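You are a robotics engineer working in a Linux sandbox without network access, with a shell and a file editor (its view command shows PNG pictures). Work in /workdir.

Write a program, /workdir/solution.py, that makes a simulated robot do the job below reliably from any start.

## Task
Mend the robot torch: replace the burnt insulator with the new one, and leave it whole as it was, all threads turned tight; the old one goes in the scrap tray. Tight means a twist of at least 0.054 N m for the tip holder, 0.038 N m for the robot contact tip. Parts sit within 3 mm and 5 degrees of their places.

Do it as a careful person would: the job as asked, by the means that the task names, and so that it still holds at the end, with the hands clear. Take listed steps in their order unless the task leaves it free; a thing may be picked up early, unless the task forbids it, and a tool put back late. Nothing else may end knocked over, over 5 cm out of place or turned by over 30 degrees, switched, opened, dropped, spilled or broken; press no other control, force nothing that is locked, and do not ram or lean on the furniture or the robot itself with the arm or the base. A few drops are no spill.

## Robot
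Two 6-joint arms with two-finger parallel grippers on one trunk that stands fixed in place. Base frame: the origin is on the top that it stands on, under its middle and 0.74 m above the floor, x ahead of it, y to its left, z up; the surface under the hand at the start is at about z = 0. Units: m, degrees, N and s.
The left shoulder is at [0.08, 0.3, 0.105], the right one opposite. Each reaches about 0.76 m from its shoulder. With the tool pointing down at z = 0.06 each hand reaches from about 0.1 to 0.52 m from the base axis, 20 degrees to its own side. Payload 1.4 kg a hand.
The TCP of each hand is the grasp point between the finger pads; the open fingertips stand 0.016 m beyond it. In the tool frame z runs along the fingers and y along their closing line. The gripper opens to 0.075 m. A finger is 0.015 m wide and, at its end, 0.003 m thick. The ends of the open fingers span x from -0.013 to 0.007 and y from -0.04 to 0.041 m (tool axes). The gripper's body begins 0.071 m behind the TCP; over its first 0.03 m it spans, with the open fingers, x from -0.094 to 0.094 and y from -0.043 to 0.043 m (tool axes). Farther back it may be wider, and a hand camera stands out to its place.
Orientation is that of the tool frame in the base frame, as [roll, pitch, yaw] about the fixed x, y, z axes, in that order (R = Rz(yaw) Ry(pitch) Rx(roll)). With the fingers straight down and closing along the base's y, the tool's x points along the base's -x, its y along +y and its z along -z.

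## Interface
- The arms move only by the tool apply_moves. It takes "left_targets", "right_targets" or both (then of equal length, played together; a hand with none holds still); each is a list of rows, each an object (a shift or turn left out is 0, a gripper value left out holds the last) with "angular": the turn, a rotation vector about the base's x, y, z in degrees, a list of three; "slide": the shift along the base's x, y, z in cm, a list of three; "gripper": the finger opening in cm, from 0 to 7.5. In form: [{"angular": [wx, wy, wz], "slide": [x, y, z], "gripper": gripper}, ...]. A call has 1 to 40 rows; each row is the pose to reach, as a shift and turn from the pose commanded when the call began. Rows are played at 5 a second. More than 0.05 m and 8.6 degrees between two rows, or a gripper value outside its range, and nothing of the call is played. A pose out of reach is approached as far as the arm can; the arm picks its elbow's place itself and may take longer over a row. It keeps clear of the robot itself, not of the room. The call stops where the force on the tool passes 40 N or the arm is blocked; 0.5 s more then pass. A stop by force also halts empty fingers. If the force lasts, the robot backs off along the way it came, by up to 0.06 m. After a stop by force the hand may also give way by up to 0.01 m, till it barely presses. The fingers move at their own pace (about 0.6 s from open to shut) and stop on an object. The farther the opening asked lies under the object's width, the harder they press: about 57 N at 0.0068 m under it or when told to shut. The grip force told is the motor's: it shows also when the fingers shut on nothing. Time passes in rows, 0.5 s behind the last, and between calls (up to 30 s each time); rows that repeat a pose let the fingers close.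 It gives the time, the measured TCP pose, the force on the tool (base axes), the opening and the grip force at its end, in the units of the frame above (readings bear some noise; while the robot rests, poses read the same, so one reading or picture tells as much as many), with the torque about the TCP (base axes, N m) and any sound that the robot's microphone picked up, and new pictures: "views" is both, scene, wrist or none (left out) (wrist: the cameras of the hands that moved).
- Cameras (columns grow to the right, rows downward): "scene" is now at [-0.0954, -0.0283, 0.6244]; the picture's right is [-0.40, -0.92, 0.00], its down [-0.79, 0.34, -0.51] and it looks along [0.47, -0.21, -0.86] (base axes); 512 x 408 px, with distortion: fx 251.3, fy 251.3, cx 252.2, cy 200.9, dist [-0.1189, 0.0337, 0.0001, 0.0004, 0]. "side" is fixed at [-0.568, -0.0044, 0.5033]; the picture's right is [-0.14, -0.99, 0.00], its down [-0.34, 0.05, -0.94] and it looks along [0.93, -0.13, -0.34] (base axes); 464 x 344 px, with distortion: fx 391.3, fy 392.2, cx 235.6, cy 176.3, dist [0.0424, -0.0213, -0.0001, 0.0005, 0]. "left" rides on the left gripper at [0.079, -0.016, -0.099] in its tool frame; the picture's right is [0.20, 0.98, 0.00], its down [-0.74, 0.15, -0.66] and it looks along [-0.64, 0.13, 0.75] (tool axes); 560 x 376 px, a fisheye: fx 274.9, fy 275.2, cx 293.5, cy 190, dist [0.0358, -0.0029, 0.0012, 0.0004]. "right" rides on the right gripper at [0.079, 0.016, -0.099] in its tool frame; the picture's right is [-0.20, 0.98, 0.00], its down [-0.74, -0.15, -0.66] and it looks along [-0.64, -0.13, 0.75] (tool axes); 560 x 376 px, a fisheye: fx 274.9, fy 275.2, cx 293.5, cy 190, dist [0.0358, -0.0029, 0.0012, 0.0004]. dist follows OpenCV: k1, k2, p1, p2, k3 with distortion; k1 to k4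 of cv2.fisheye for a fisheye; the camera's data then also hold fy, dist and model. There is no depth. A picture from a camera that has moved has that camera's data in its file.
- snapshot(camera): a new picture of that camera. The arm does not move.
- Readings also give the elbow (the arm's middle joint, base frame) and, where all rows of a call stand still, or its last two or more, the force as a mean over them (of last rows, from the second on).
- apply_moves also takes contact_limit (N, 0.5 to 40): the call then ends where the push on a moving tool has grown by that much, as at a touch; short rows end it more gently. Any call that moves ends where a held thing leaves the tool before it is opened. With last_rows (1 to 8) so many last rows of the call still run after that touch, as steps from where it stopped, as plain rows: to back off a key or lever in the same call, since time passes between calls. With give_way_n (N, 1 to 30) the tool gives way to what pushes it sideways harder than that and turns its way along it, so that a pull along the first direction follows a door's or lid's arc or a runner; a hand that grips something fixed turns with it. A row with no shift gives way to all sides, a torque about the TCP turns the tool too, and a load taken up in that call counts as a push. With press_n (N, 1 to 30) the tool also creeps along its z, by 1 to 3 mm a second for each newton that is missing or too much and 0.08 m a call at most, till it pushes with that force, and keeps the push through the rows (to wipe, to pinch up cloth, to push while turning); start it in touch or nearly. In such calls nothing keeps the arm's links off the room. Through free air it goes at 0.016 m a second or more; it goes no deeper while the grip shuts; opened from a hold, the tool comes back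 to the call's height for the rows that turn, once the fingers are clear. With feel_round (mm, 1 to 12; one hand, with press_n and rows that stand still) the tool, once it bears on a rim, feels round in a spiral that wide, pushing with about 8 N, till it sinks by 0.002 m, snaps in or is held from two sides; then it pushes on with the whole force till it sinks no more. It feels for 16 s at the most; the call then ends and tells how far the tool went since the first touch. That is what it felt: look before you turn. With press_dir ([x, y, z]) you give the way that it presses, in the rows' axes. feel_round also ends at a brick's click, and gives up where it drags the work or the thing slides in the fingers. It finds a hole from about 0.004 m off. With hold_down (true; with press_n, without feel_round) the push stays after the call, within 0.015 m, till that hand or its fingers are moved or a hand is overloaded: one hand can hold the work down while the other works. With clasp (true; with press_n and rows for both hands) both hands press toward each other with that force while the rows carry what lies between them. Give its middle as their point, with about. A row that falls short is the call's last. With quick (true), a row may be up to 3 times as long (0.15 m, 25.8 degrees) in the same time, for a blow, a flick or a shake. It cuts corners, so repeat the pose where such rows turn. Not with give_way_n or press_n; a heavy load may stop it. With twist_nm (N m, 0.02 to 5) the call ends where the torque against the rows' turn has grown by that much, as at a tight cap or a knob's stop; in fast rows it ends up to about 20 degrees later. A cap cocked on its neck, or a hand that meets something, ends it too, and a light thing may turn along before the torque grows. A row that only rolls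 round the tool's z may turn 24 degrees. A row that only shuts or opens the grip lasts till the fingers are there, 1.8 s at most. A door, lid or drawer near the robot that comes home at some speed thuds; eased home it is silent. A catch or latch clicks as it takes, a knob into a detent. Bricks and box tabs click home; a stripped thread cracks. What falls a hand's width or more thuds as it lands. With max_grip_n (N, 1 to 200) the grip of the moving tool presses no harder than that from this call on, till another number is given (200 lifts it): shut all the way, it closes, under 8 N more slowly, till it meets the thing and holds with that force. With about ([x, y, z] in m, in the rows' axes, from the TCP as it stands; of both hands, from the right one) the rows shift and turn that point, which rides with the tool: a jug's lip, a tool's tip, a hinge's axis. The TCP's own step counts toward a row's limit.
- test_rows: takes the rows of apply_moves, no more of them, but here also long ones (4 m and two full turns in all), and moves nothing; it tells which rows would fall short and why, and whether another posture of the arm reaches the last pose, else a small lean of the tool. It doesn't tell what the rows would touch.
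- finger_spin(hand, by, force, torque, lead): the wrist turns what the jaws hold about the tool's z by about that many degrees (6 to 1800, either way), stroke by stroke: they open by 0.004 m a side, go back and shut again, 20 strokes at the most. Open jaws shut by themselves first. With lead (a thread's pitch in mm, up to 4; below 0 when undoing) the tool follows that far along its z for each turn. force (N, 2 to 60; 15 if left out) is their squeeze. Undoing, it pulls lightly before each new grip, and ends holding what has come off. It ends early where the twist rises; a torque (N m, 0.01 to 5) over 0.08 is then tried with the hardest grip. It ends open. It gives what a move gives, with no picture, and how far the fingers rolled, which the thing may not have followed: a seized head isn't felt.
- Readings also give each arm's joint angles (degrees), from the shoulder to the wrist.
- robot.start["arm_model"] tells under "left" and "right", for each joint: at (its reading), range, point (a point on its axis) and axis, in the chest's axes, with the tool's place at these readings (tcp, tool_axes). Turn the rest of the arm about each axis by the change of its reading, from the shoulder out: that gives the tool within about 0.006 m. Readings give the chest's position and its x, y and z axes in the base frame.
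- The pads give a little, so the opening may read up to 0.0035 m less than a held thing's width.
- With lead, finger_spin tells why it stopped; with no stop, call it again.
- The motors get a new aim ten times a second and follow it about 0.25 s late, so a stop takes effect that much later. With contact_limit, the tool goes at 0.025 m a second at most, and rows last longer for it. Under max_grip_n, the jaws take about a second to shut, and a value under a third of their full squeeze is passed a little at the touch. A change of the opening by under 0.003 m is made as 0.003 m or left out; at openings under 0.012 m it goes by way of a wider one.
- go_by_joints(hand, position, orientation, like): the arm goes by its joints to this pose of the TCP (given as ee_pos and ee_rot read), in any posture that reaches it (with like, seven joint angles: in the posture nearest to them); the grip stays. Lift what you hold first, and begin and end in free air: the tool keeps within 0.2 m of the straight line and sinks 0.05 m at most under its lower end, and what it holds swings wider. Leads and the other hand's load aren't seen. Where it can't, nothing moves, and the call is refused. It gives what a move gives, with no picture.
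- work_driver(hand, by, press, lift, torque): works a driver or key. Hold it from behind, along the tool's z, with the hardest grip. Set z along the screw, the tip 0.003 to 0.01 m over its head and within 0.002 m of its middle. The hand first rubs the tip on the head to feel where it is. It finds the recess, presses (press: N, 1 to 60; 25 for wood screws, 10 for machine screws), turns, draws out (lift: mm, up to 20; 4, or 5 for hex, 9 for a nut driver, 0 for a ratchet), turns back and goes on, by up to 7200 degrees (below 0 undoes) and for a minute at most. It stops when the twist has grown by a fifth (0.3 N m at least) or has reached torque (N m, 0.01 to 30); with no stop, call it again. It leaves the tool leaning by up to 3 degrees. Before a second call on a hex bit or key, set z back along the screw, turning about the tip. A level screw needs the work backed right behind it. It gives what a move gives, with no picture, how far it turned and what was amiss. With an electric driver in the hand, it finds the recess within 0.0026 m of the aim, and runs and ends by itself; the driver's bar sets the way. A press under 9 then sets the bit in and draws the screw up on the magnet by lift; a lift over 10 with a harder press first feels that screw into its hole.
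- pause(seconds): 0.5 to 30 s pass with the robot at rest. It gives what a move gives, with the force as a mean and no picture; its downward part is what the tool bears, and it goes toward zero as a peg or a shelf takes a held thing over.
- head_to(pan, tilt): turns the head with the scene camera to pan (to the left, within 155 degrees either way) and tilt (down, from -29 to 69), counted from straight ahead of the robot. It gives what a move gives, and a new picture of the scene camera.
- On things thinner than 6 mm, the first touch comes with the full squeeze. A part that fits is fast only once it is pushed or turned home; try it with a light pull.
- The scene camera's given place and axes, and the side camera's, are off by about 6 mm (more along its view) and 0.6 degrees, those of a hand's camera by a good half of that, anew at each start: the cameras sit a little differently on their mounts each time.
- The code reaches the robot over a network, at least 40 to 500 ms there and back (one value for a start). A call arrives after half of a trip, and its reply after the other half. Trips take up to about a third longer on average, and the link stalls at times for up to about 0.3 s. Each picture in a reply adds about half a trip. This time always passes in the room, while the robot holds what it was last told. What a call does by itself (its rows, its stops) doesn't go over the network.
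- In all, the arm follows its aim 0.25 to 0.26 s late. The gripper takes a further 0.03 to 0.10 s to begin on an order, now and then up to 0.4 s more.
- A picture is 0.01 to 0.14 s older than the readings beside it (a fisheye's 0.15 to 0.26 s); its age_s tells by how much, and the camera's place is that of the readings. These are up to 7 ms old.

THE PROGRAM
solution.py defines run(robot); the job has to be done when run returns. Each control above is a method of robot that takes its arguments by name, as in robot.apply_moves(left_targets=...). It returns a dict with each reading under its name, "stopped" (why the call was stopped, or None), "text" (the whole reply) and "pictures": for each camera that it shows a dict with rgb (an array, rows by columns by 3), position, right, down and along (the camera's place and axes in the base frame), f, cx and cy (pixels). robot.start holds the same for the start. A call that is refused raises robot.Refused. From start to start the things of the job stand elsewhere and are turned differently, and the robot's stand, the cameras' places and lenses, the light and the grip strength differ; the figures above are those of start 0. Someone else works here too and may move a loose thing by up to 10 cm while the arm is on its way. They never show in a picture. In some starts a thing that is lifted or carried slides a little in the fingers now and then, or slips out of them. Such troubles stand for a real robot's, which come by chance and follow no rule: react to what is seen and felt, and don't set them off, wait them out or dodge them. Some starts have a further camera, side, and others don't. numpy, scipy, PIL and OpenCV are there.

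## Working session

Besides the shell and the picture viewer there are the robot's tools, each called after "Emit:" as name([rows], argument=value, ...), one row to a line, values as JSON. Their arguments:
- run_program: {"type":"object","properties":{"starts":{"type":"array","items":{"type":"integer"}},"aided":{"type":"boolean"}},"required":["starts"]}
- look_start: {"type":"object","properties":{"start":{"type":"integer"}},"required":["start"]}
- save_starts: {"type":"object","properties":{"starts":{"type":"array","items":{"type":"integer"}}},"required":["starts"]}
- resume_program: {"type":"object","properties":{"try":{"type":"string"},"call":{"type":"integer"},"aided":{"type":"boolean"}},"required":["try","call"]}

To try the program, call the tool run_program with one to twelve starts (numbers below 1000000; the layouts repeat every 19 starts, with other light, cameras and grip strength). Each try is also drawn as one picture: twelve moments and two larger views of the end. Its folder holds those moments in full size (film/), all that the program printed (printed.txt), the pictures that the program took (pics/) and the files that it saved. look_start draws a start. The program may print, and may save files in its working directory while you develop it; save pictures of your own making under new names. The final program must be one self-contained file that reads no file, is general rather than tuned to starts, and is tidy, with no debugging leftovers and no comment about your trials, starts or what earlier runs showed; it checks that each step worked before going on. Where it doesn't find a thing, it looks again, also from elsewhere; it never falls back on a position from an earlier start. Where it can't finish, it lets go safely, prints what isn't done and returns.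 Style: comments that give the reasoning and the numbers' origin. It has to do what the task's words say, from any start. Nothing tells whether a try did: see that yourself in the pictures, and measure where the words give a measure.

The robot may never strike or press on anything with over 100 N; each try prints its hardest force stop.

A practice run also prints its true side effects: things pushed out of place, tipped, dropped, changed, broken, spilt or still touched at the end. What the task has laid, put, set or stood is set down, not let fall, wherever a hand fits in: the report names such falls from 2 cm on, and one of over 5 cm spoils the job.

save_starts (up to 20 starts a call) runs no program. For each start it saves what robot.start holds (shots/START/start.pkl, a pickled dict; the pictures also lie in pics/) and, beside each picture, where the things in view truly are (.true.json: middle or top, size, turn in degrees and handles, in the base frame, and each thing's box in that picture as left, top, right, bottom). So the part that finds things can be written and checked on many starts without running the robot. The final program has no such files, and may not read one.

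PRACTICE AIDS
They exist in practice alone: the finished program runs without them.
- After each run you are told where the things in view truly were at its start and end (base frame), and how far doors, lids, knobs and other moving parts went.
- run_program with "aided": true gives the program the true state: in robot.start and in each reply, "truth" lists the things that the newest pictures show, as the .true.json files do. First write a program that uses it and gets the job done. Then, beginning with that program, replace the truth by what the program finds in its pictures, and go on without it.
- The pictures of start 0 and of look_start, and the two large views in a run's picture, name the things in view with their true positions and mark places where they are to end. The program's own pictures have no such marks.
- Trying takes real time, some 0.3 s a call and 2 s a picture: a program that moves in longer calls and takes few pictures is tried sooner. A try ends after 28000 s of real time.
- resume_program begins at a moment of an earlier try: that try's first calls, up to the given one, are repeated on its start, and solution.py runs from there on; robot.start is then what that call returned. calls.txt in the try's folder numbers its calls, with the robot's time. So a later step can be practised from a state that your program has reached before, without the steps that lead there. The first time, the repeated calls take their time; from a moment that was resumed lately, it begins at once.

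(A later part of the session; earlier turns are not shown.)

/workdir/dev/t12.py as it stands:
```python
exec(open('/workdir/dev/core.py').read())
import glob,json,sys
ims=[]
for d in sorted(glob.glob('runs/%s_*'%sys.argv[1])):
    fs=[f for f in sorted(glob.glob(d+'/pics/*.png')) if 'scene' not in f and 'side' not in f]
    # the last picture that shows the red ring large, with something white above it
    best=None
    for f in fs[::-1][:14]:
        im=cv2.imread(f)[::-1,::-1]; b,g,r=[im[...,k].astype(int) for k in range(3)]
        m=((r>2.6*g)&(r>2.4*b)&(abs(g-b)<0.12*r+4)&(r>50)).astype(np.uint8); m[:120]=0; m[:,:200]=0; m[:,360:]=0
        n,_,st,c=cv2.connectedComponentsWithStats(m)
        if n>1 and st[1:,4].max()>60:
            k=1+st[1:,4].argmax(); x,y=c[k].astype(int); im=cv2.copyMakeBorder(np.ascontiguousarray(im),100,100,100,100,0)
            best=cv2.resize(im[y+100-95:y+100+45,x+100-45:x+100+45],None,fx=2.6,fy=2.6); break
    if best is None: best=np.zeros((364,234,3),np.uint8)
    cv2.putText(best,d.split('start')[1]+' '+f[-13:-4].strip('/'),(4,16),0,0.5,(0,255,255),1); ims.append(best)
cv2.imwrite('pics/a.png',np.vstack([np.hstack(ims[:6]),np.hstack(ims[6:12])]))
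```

Emit:
run_program(starts=[340474,567501,567241,486503,703464,382942,971753,452472,663803,888860,141919,567341])

```text
start 340474: the program ran to its end; ended at 819 s after 350 calls; force stops 0; side effects: none; picture: runs/052_start340474/film.png
truly, at the start (base frame, m): new insulator middle [0.057, -0.077, 0.006], turned 28.0 degrees; robot contact tip middle [0.228, -0.111, 0.123], turned -45.0 degrees; long gas nozzle middle [0.228, -0.111, 0.095], turned -45.0 degrees; scrap top [0.352, -0.304, 0.004], turned -77.0 degrees; scrap tray middle [0.352, -0.304, 0.013], turned -77.0 degrees; magnifying glass middle [0.133, 0.501, 0.009], turned -20.0 degrees; leaflet middle [0.477, 0.03, 0.133], turned -64.0 degrees; parts block middle [0.165, 0.014, 0.009], turned -24.0 degrees
truly, at the end (base frame, m): new insulator middle [0.228, -0.111, 0.076], turned 79.0 degrees; robot contact tip middle [0.228, -0.111, 0.123], turned 118.0 degrees; long gas nozzle middle [0.228, -0.111, 0.095], turned -51.0 degrees; burnt insulator middle [0.351, -0.299, 0.01], turned -80.0 degrees; scrap top [0.352, -0.304, 0.004], turned -77.0 degrees; parts block middle [0.165, 0.014, 0.009], turned -24.0 degrees; magnifying glass middle [0.133, 0.501, 0.009], turned -20.0 degrees; leaflet middle [0.477, 0.03, 0.133], turned -64.0 degrees; scrap tray middle [0.352, -0.304, 0.013], turned -77.0 degrees
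Trying again: the new insulator left the fingers.
Trying again: the tip holder has slid in the fingers.
Trying again: the tip holder needs a better hold.
The torch is mended.

start 567501: the program ran to its end; ended at 626 s after 275 calls; force stops 0; side effects: none; picture: runs/052_start567501/film.png
truly, at the start (base frame, m): new insulator middle [0.237, -0.32, 0.006], turned 92.0 degrees; robot contact tip middle [0.299, -0.182, 0.123], turned -45.0 degrees; long gas nozzle middle [0.299, -0.182, 0.095], turned -45.0 degrees; scrap top [0.445, -0.44, 0.004], turned -18.0 degrees; magnifying glass middle [0.204, 0.43, 0.009], turned -20.0 degrees; scrap tray middle [0.445, -0.44, 0.013], turned -18.0 degrees; parts block middle [0.258, -0.068, 0.009], turned -53.0 degrees; leaflet middle [0.49, 0.047, 0.133], turned -50.0 degrees
truly, at the end (base frame, m): new insulator middle [0.299, -0.181, 0.076], turned 126.0 degrees; robot contact tip middle [0.299, -0.182, 0.123], turned 130.0 degrees; long gas nozzle middle [0.299, -0.182, 0.095], turned -46.0 degrees; burnt insulator middle [0.44, -0.436, 0.01], turned -152.0 degrees; scrap top [0.445, -0.44, 0.004], turned -18.0 degrees; magnifying glass middle [0.204, 0.43, 0.009], turned -20.0 degrees; parts block middle [0.258, -0.068, 0.009], turned -53.0 degrees; leaflet middle [0.49, 0.047, 0.133], turned -50.0 degrees; scrap tray middle [0.445, -0.44, 0.013], turned -18.0 degrees
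The torch is mended.

start 567241: the program ran to its end; ended at 642 s after 285 calls; force stops 0; side effects: none; picture: runs/052_start567241/film.png
truly, at the start (base frame, m): new insulator middle [0.186, -0.187, 0.006], turned -27.0 degrees; robot contact tip middle [0.299, -0.182, 0.123], turned -45.0 degrees; long gas nozzle middle [0.299, -0.182, 0.095], turned -45.0 degrees; scrap top [0.371, -0.414, 0.004], turned -50.0 degrees; scrap tray middle [0.371, -0.414, 0.013], turned -50.0 degrees; magnifying glass middle [0.204, 0.43, 0.009], turned -20.0 degrees; leaflet middle [0.514, 0.048, 0.133], turned -36.0 degrees; parts block middle [0.177, -0.032, 0.009], turned -81.0 degrees
truly, at the end (base frame, m): new insulator middle [0.299, -0.182, 0.076], turned -119.0 degrees; robot contact tip middle [0.299, -0.182, 0.123], turned 132.0 degrees; long gas nozzle middle [0.299, -0.182, 0.095], turned -45.0 degrees; burnt insulator middle [0.366, -0.406, 0.01], turned -47.0 degrees; scrap top [0.371, -0.414, 0.004], turned -50.0 degrees; magnifying glass middle [0.204, 0.43, 0.009], turned -20.0 degrees; parts block middle [0.177, -0.032, 0.009], turned -81.0 degrees; scrap tray middle [0.371, -0.414, 0.013], turned -50.0 degrees; leaflet middle [0.514, 0.048, 0.133], turned -36.0 degrees
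The torch is mended.

start 486503: the program ran to its end; ended at 660 s after 285 calls; force stops 0; side effects: none; picture: runs/052_start486503/film.png
truly, at the start (base frame, m): new insulator middle [0.28, 0.241, 0.006], turned -105.0 degrees; robot contact tip middle [0.313, 0.196, 0.123], turned -135.0 degrees; long gas nozzle middle [0.313, 0.196, 0.095], turned -135.0 degrees; scrap top [0.147, 0.137, 0.004], turned -112.0 degrees; parts block middle [0.484, 0.141, 0.009], turned -134.0 degrees; scrap tray middle [0.147, 0.137, 0.013], turned -112.0 degrees; leaflet middle [0.528, -0.051, 0.133], turned -137.0 degrees
truly, at the end (base frame, m): new insulator middle [0.313, 0.196, 0.076], turned -68.0 degrees; robot contact tip middle [0.313, 0.196, 0.123], turned 46.0 degrees; long gas nozzle middle [0.314, 0.196, 0.095], turned -132.0 degrees; burnt insulator middle [0.148, 0.144, 0.01], turned -114.0 degrees; scrap top [0.147, 0.137, 0.004], turned -112.0 degrees; parts block middle [0.484, 0.141, 0.009], turned -134.0 degrees; scrap tray middle [0.147, 0.137, 0.013], turned -112.0 degrees; leaflet middle [0.528, -0.051, 0.133], turned -137.0 degrees
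The torch is mended.

start 703464: the program ran to its end; ended at 609 s after 281 calls; force stops 0; side effects: none; picture: runs/052_start703464/film.png
truly, at the start (base frame, m): new insulator middle [0.28, 0.241, 0.006], turned -105.0 degrees; robot contact tip middle [0.313, 0.196, 0.123], turned -135.0 degrees; long gas nozzle middle [0.313, 0.196, 0.095], turned -135.0 degrees; scrap top [0.147, 0.137, 0.004], turned -112.0 degrees; parts block middle [0.484, 0.141, 0.009], turned -134.0 degrees; scrap tray middle [0.147, 0.137, 0.013], turned -112.0 degrees; leaflet middle [0.528, -0.051, 0.133], turned -137.0 degrees
truly, at the end (base frame, m): new insulator middle [0.313, 0.196, 0.076], turned -69.0 degrees; robot contact tip middle [0.313, 0.196, 0.123], turned 45.0 degrees; long gas nozzle middle [0.313, 0.196, 0.095], turned -134.0 degrees; burnt insulator middle [0.146, 0.143, 0.01], turned -116.0 degrees; scrap top [0.147, 0.137, 0.004], turned -112.0 degrees; parts block middle [0.484, 0.141, 0.009], turned -134.0 degrees; scrap tray middle [0.147, 0.137, 0.013], turned -112.0 degrees; leaflet middle [0.528, -0.051, 0.133], turned -137.0 degrees
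The torch is mended.

start 382942: the program ran to its end; ended at 656 s after 304 calls; force stops 0; side effects: none; picture: runs/052_start382942/film.png
truly, at the start (base frame, m): new insulator middle [0.452, 0.442, 0.006], turned 53.0 degrees; long gas nozzle middle [0.384, 0.267, 0.095], turned -135.0 degrees; scrap top [0.135, 0.113, 0.004], turned -167.0 degrees; leaflet middle [0.669, 0.098, 0.133], turned -133.0 degrees; scrap tray middle [0.135, 0.113, 0.013], turned -167.0 degrees; parts block middle [0.578, 0.379, 0.009], turned -109.0 degrees
truly, at the end (base frame, m): new insulator middle [0.384, 0.266, 0.076], turned 26.0 degrees; robot contact tip middle [0.384, 0.267, 0.123], turned 39.0 degrees; long gas nozzle middle [0.384, 0.267, 0.095], turned -142.0 degrees; burnt insulator middle [0.135, 0.118, 0.01], turned 157.0 degrees; scrap top [0.135, 0.113, 0.004], turned -167.0 degrees; parts block middle [0.578, 0.379, 0.009], turned -109.0 degrees; leaflet middle [0.669, 0.098, 0.133], turned -133.0 degrees; scrap tray middle [0.135, 0.113, 0.013], turned -167.0 degrees
Trying again: the nozzle has slid in the fingers.
Trying again: the nozzle has slid in the fingers.
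Trying again: the nozzle needs a better hold.
The torch is mended.

start 971753: the program ran to its end; ended at 743 s after 293 calls; force stops 0; side effects: none; picture: runs/052_start971753/film.png
truly, at the start (base frame, m): new insulator middle [0.321, -0.26, 0.006], turned 57.0 degrees; robot contact tip middle [0.334, -0.217, 0.123], turned -45.0 degrees; long gas nozzle middle [0.334, -0.217, 0.095], turned -45.0 degrees; scrap top [0.536, -0.404, 0.004], turned -67.0 degrees; magnifying glass middle [0.239, 0.395, 0.009], turned -20.0 degrees; scrap tray middle [0.536, -0.404, 0.013], turned -67.0 degrees; parts block middle [0.293, -0.079, 0.009], turned -15.0 degrees; leaflet middle [0.574, -0.08, 0.133], turned -50.0 degrees
truly, at the end (base frame, m): new insulator middle [0.334, -0.218, 0.076], turned 172.0 degrees; robot contact tip middle [0.334, -0.217, 0.123], turned 131.0 degrees; long gas nozzle middle [0.335, -0.217, 0.095], turned -45.0 degrees; burnt insulator middle [0.53, -0.384, 0.01], turned -41.0 degrees; scrap top [0.536, -0.404, 0.004], turned -67.0 degrees; magnifying glass middle [0.239, 0.395, 0.009], turned -20.0 degrees; parts block middle [0.293, -0.079, 0.009], turned -15.0 degrees; leaflet middle [0.574, -0.08, 0.133], turned -50.0 degrees; scrap tray middle [0.536, -0.404, 0.013], turned -67.0 degrees
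The torch is mended.

start 452472: the program ran to its end; ended at 621 s after 293 calls; force stops 0; side effects: none; picture: runs/052_start452472/film.png
truly, at the start (base frame, m): new insulator middle [0.409, 0.187, 0.006], turned -14.0 degrees; long gas nozzle middle [0.384, 0.267, 0.095], turned -135.0 degrees; scrap top [0.206, 0.085, 0.004], turned -147.0 degrees; scrap tray middle [0.206, 0.085, 0.013], turned -147.0 degrees; parts block middle [0.524, 0.314, 0.009], turned -153.0 degrees; leaflet middle [0.676, 0.115, 0.133], turned -123.0 degrees
truly, at the end (base frame, m): new insulator middle [0.384, 0.267, 0.076], turned -32.0 degrees; robot contact tip middle [0.384, 0.267, 0.123], turned 40.0 degrees; long gas nozzle middle [0.384, 0.267, 0.095], turned -138.0 degrees; burnt insulator middle [0.207, 0.084, 0.01], turned 178.0 degrees; scrap top [0.206, 0.085, 0.004], turned -147.0 degrees; parts block middle [0.524, 0.314, 0.009], turned -153.0 degrees; scrap tray middle [0.206, 0.085, 0.013], turned -147.0 degrees; leaflet middle [0.676, 0.115, 0.133], turned -123.0 degrees
The torch is mended.

start 663803: the program ran to its end; ended at 636 s after 292 calls; force stops 0; side effects: none; picture: runs/052_start663803/film.png
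truly, at the start (base frame, m): new insulator middle [0.179, -0.199, 0.006], turned -111.0 degrees; robot contact tip middle [0.299, -0.182, 0.123], turned -45.0 degrees; long gas nozzle middle [0.299, -0.182, 0.095], turned -45.0 degrees; scrap top [0.372, -0.351, 0.004], turned -22.0 degrees; scrap tray middle [0.372, -0.351, 0.013], turned -22.0 degrees; magnifying glass middle [0.204, 0.43, 0.009], turned -20.0 degrees; parts block middle [0.179, 0.026, 0.009], turned -72.0 degrees; leaflet middle [0.558, -0.009, 0.133], turned -56.0 degrees
truly, at the end (base frame, m): new insulator middle [0.299, -0.182, 0.076], turned 173.0 degrees; robot contact tip middle [0.299, -0.182, 0.123], turned 134.0 degrees; long gas nozzle middle [0.299, -0.182, 0.095], turned -46.0 degrees; burnt insulator middle [0.37, -0.349, 0.01], turned -38.0 degrees; scrap top [0.372, -0.351, 0.004], turned -22.0 degrees; magnifying glass middle [0.204, 0.43, 0.009], turned -20.0 degrees; scrap tray middle [0.372, -0.351, 0.013], turned -22.0 degrees; parts block middle [0.179, 0.026, 0.009], turned -72.0 degrees; leaflet middle [0.558, -0.009, 0.133], turned -56.0 degrees
The torch is mended.

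start 888860: the program ran to its end; ended at 716 s after 294 calls; force stops 0; side effects: none; picture: runs/052_start888860/film.png
truly, at the start (base frame, m): new insulator middle [0.194, -0.192, 0.006], turned 143.0 degrees; robot contact tip middle [0.299, -0.182, 0.123], turned -45.0 degrees; long gas nozzle middle [0.299, -0.182, 0.095], turned -45.0 degrees; scrap top [0.46, -0.398, 0.004], turned -47.0 degrees; scrap tray middle [0.46, -0.398, 0.013], turned -47.0 degrees; leaflet middle [0.554, -0.094, 0.133], turned -55.0 degrees; magnifying glass middle [0.204, 0.43, 0.009], turned -20.0 degrees; parts block middle [0.192, -0.055, 0.009], turned -22.0 degrees
truly, at the end (base frame, m): new insulator middle [0.299, -0.181, 0.076], turned -131.0 degrees; robot contact tip middle [0.299, -0.182, 0.123], turned 149.0 degrees; long gas nozzle middle [0.299, -0.182, 0.095], turned -46.0 degrees; burnt insulator middle [0.459, -0.389, 0.01], turned -26.0 degrees; scrap top [0.46, -0.398, 0.004], turned -47.0 degrees; parts block middle [0.192, -0.055, 0.009], turned -22.0 degrees; leaflet middle [0.554, -0.094, 0.133], turned -55.0 degrees; magnifying glass middle [0.204, 0.43, 0.009], turned -20.0 degrees; scrap tray middle [0.46, -0.398, 0.013], turned -47.0 degrees
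The torch is mended.

start 141919: the program ran to its end; ended at 675 s after 289 calls; force stops 0; side effects: none; picture: runs/052_start141919/film.png
truly, at the start (base frame, m): new insulator middle [0.28, 0.241, 0.006], turned -105.0 degrees; robot contact tip middle [0.313, 0.196, 0.123], turned -135.0 degrees; long gas nozzle middle [0.313, 0.196, 0.095], turned -135.0 degrees; scrap top [0.147, 0.137, 0.004], turned -112.0 degrees; parts block middle [0.484, 0.141, 0.009], turned -134.0 degrees; scrap tray middle [0.147, 0.137, 0.013], turned -112.0 degrees; leaflet middle [0.528, -0.051, 0.133], turned -137.0 degrees
truly, at the end (base frame, m): new insulator middle [0.313, 0.196, 0.076], turned -68.0 degrees; robot contact tip middle [0.313, 0.196, 0.123], turned 45.0 degrees; long gas nozzle middle [0.314, 0.196, 0.095], turned -129.0 degrees; burnt insulator middle [0.148, 0.144, 0.01], turned -98.0 degrees; scrap top [0.147, 0.137, 0.004], turned -112.0 degrees; parts block middle [0.484, 0.141, 0.009], turned -134.0 degrees; scrap tray middle [0.147, 0.137, 0.013], turned -112.0 degrees; leaflet middle [0.528, -0.051, 0.133], turned -137.0 degrees
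The torch is mended.

start 567341: the program ran to its end; ended at 742 s after 285 calls; force stops 0; side effects: none; picture: runs/052_start567341/film.png
truly, at the start (base frame, m): new insulator middle [0.298, 0.248, 0.006], turned 111.0 degrees; long gas nozzle middle [0.384, 0.267, 0.095], turned -135.0 degrees; scrap top [0.215, 0.157, 0.004], turned -137.0 degrees; scrap tray middle [0.215, 0.157, 0.013], turned -137.0 degrees; leaflet middle [0.654, 0.124, 0.133], turned -155.0 degrees
truly, at the end (base frame, m): new insulator middle [0.384, 0.266, 0.076], turned 148.0 degrees; robot contact tip middle [0.384, 0.267, 0.123], turned 104.0 degrees; long gas nozzle middle [0.385, 0.267, 0.095], turned -137.0 degrees; burnt insulator middle [0.218, 0.156, 0.01], turned -171.0 degrees; scrap top [0.215, 0.157, 0.004], turned -137.0 degrees; scrap tray middle [0.215, 0.157, 0.013], turned -137.0 degrees; parts block middle [0.585, 0.391, 0.009], turned -101.0 degrees; leaflet middle [0.654, 0.124, 0.133], turned -155.0 degrees
The torch is mended.
```

```bash
cd /workdir; python3 dev/t12.py 052; md5sum solution.py runs/052_start340474/solution.py
```

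```text
a0b651f2d003ac817739ce3a2a225dd5  solution.py
a0b651f2d003ac817739ce3a2a225dd5  runs/052_start340474/solution.py
```

View /workdir/pics/a.png

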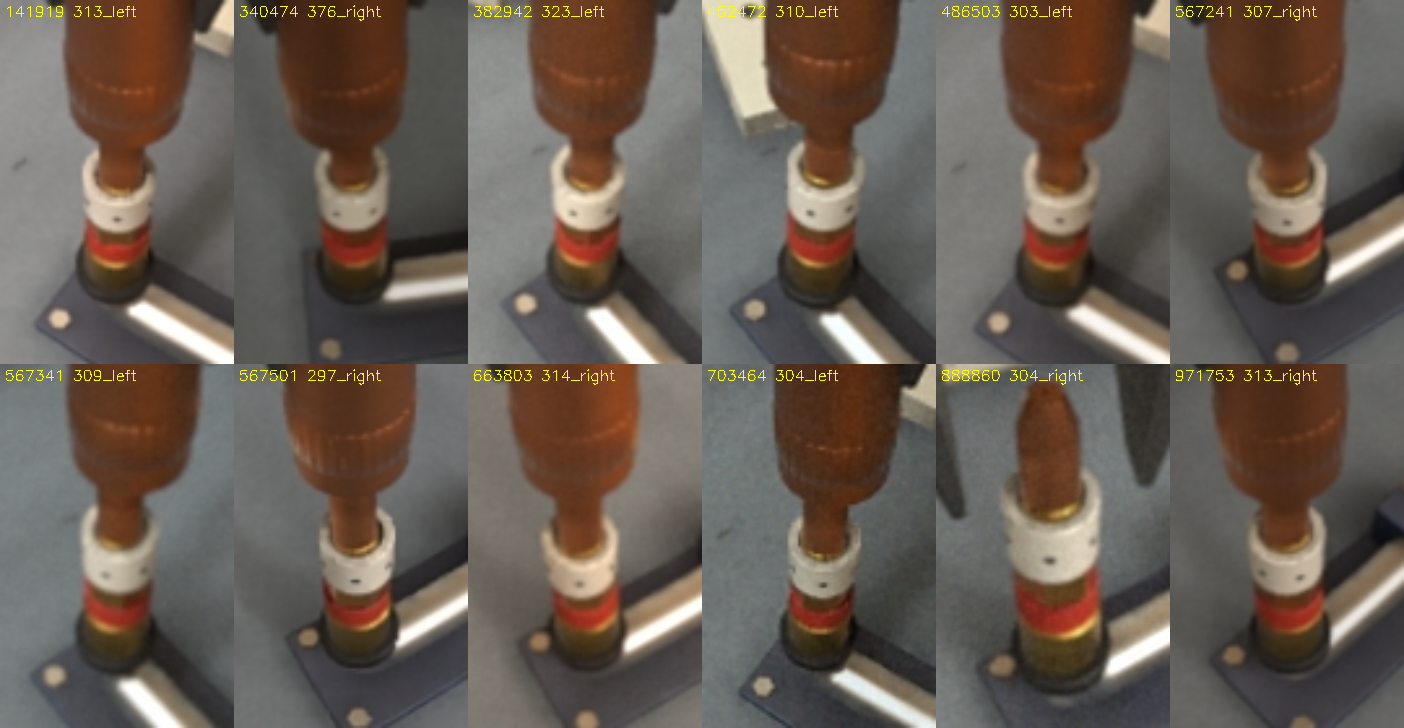

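```bash
cd /workdir && md5sum solution.py final_e.py && wc -l solution.py && python3 -m py_compile solution.py && echo compiles && grep -nE "open\(|pickle|np\.load|imread|imwrite|truth|\.save\(" solution.py | head -20; echo "--- imports"; grep -nE "^(import|from) " solution.py; echo "--- words about trials"; grep -niE "#.*(trial|start [0-9]|run [0-9]|earlier run|debug|TODO)" solution.py | head
```

```text
a0b651f2d003ac817739ce3a2a225dd5  solution.py
a0b651f2d003ac817739ce3a2a225dd5  final_e.py
2050 solution.py
compiles
--- imports
17:import copy
18:import itertools
20:import cv2
21:import numpy as np
22:from scipy.ndimage import binary_erosion, distance_transform_edt, gaussian_filter1d, map_coordinates
23:from scipy.spatial import cKDTree
24:from scipy.spatial.transform import Rotation
--- words about trials
```

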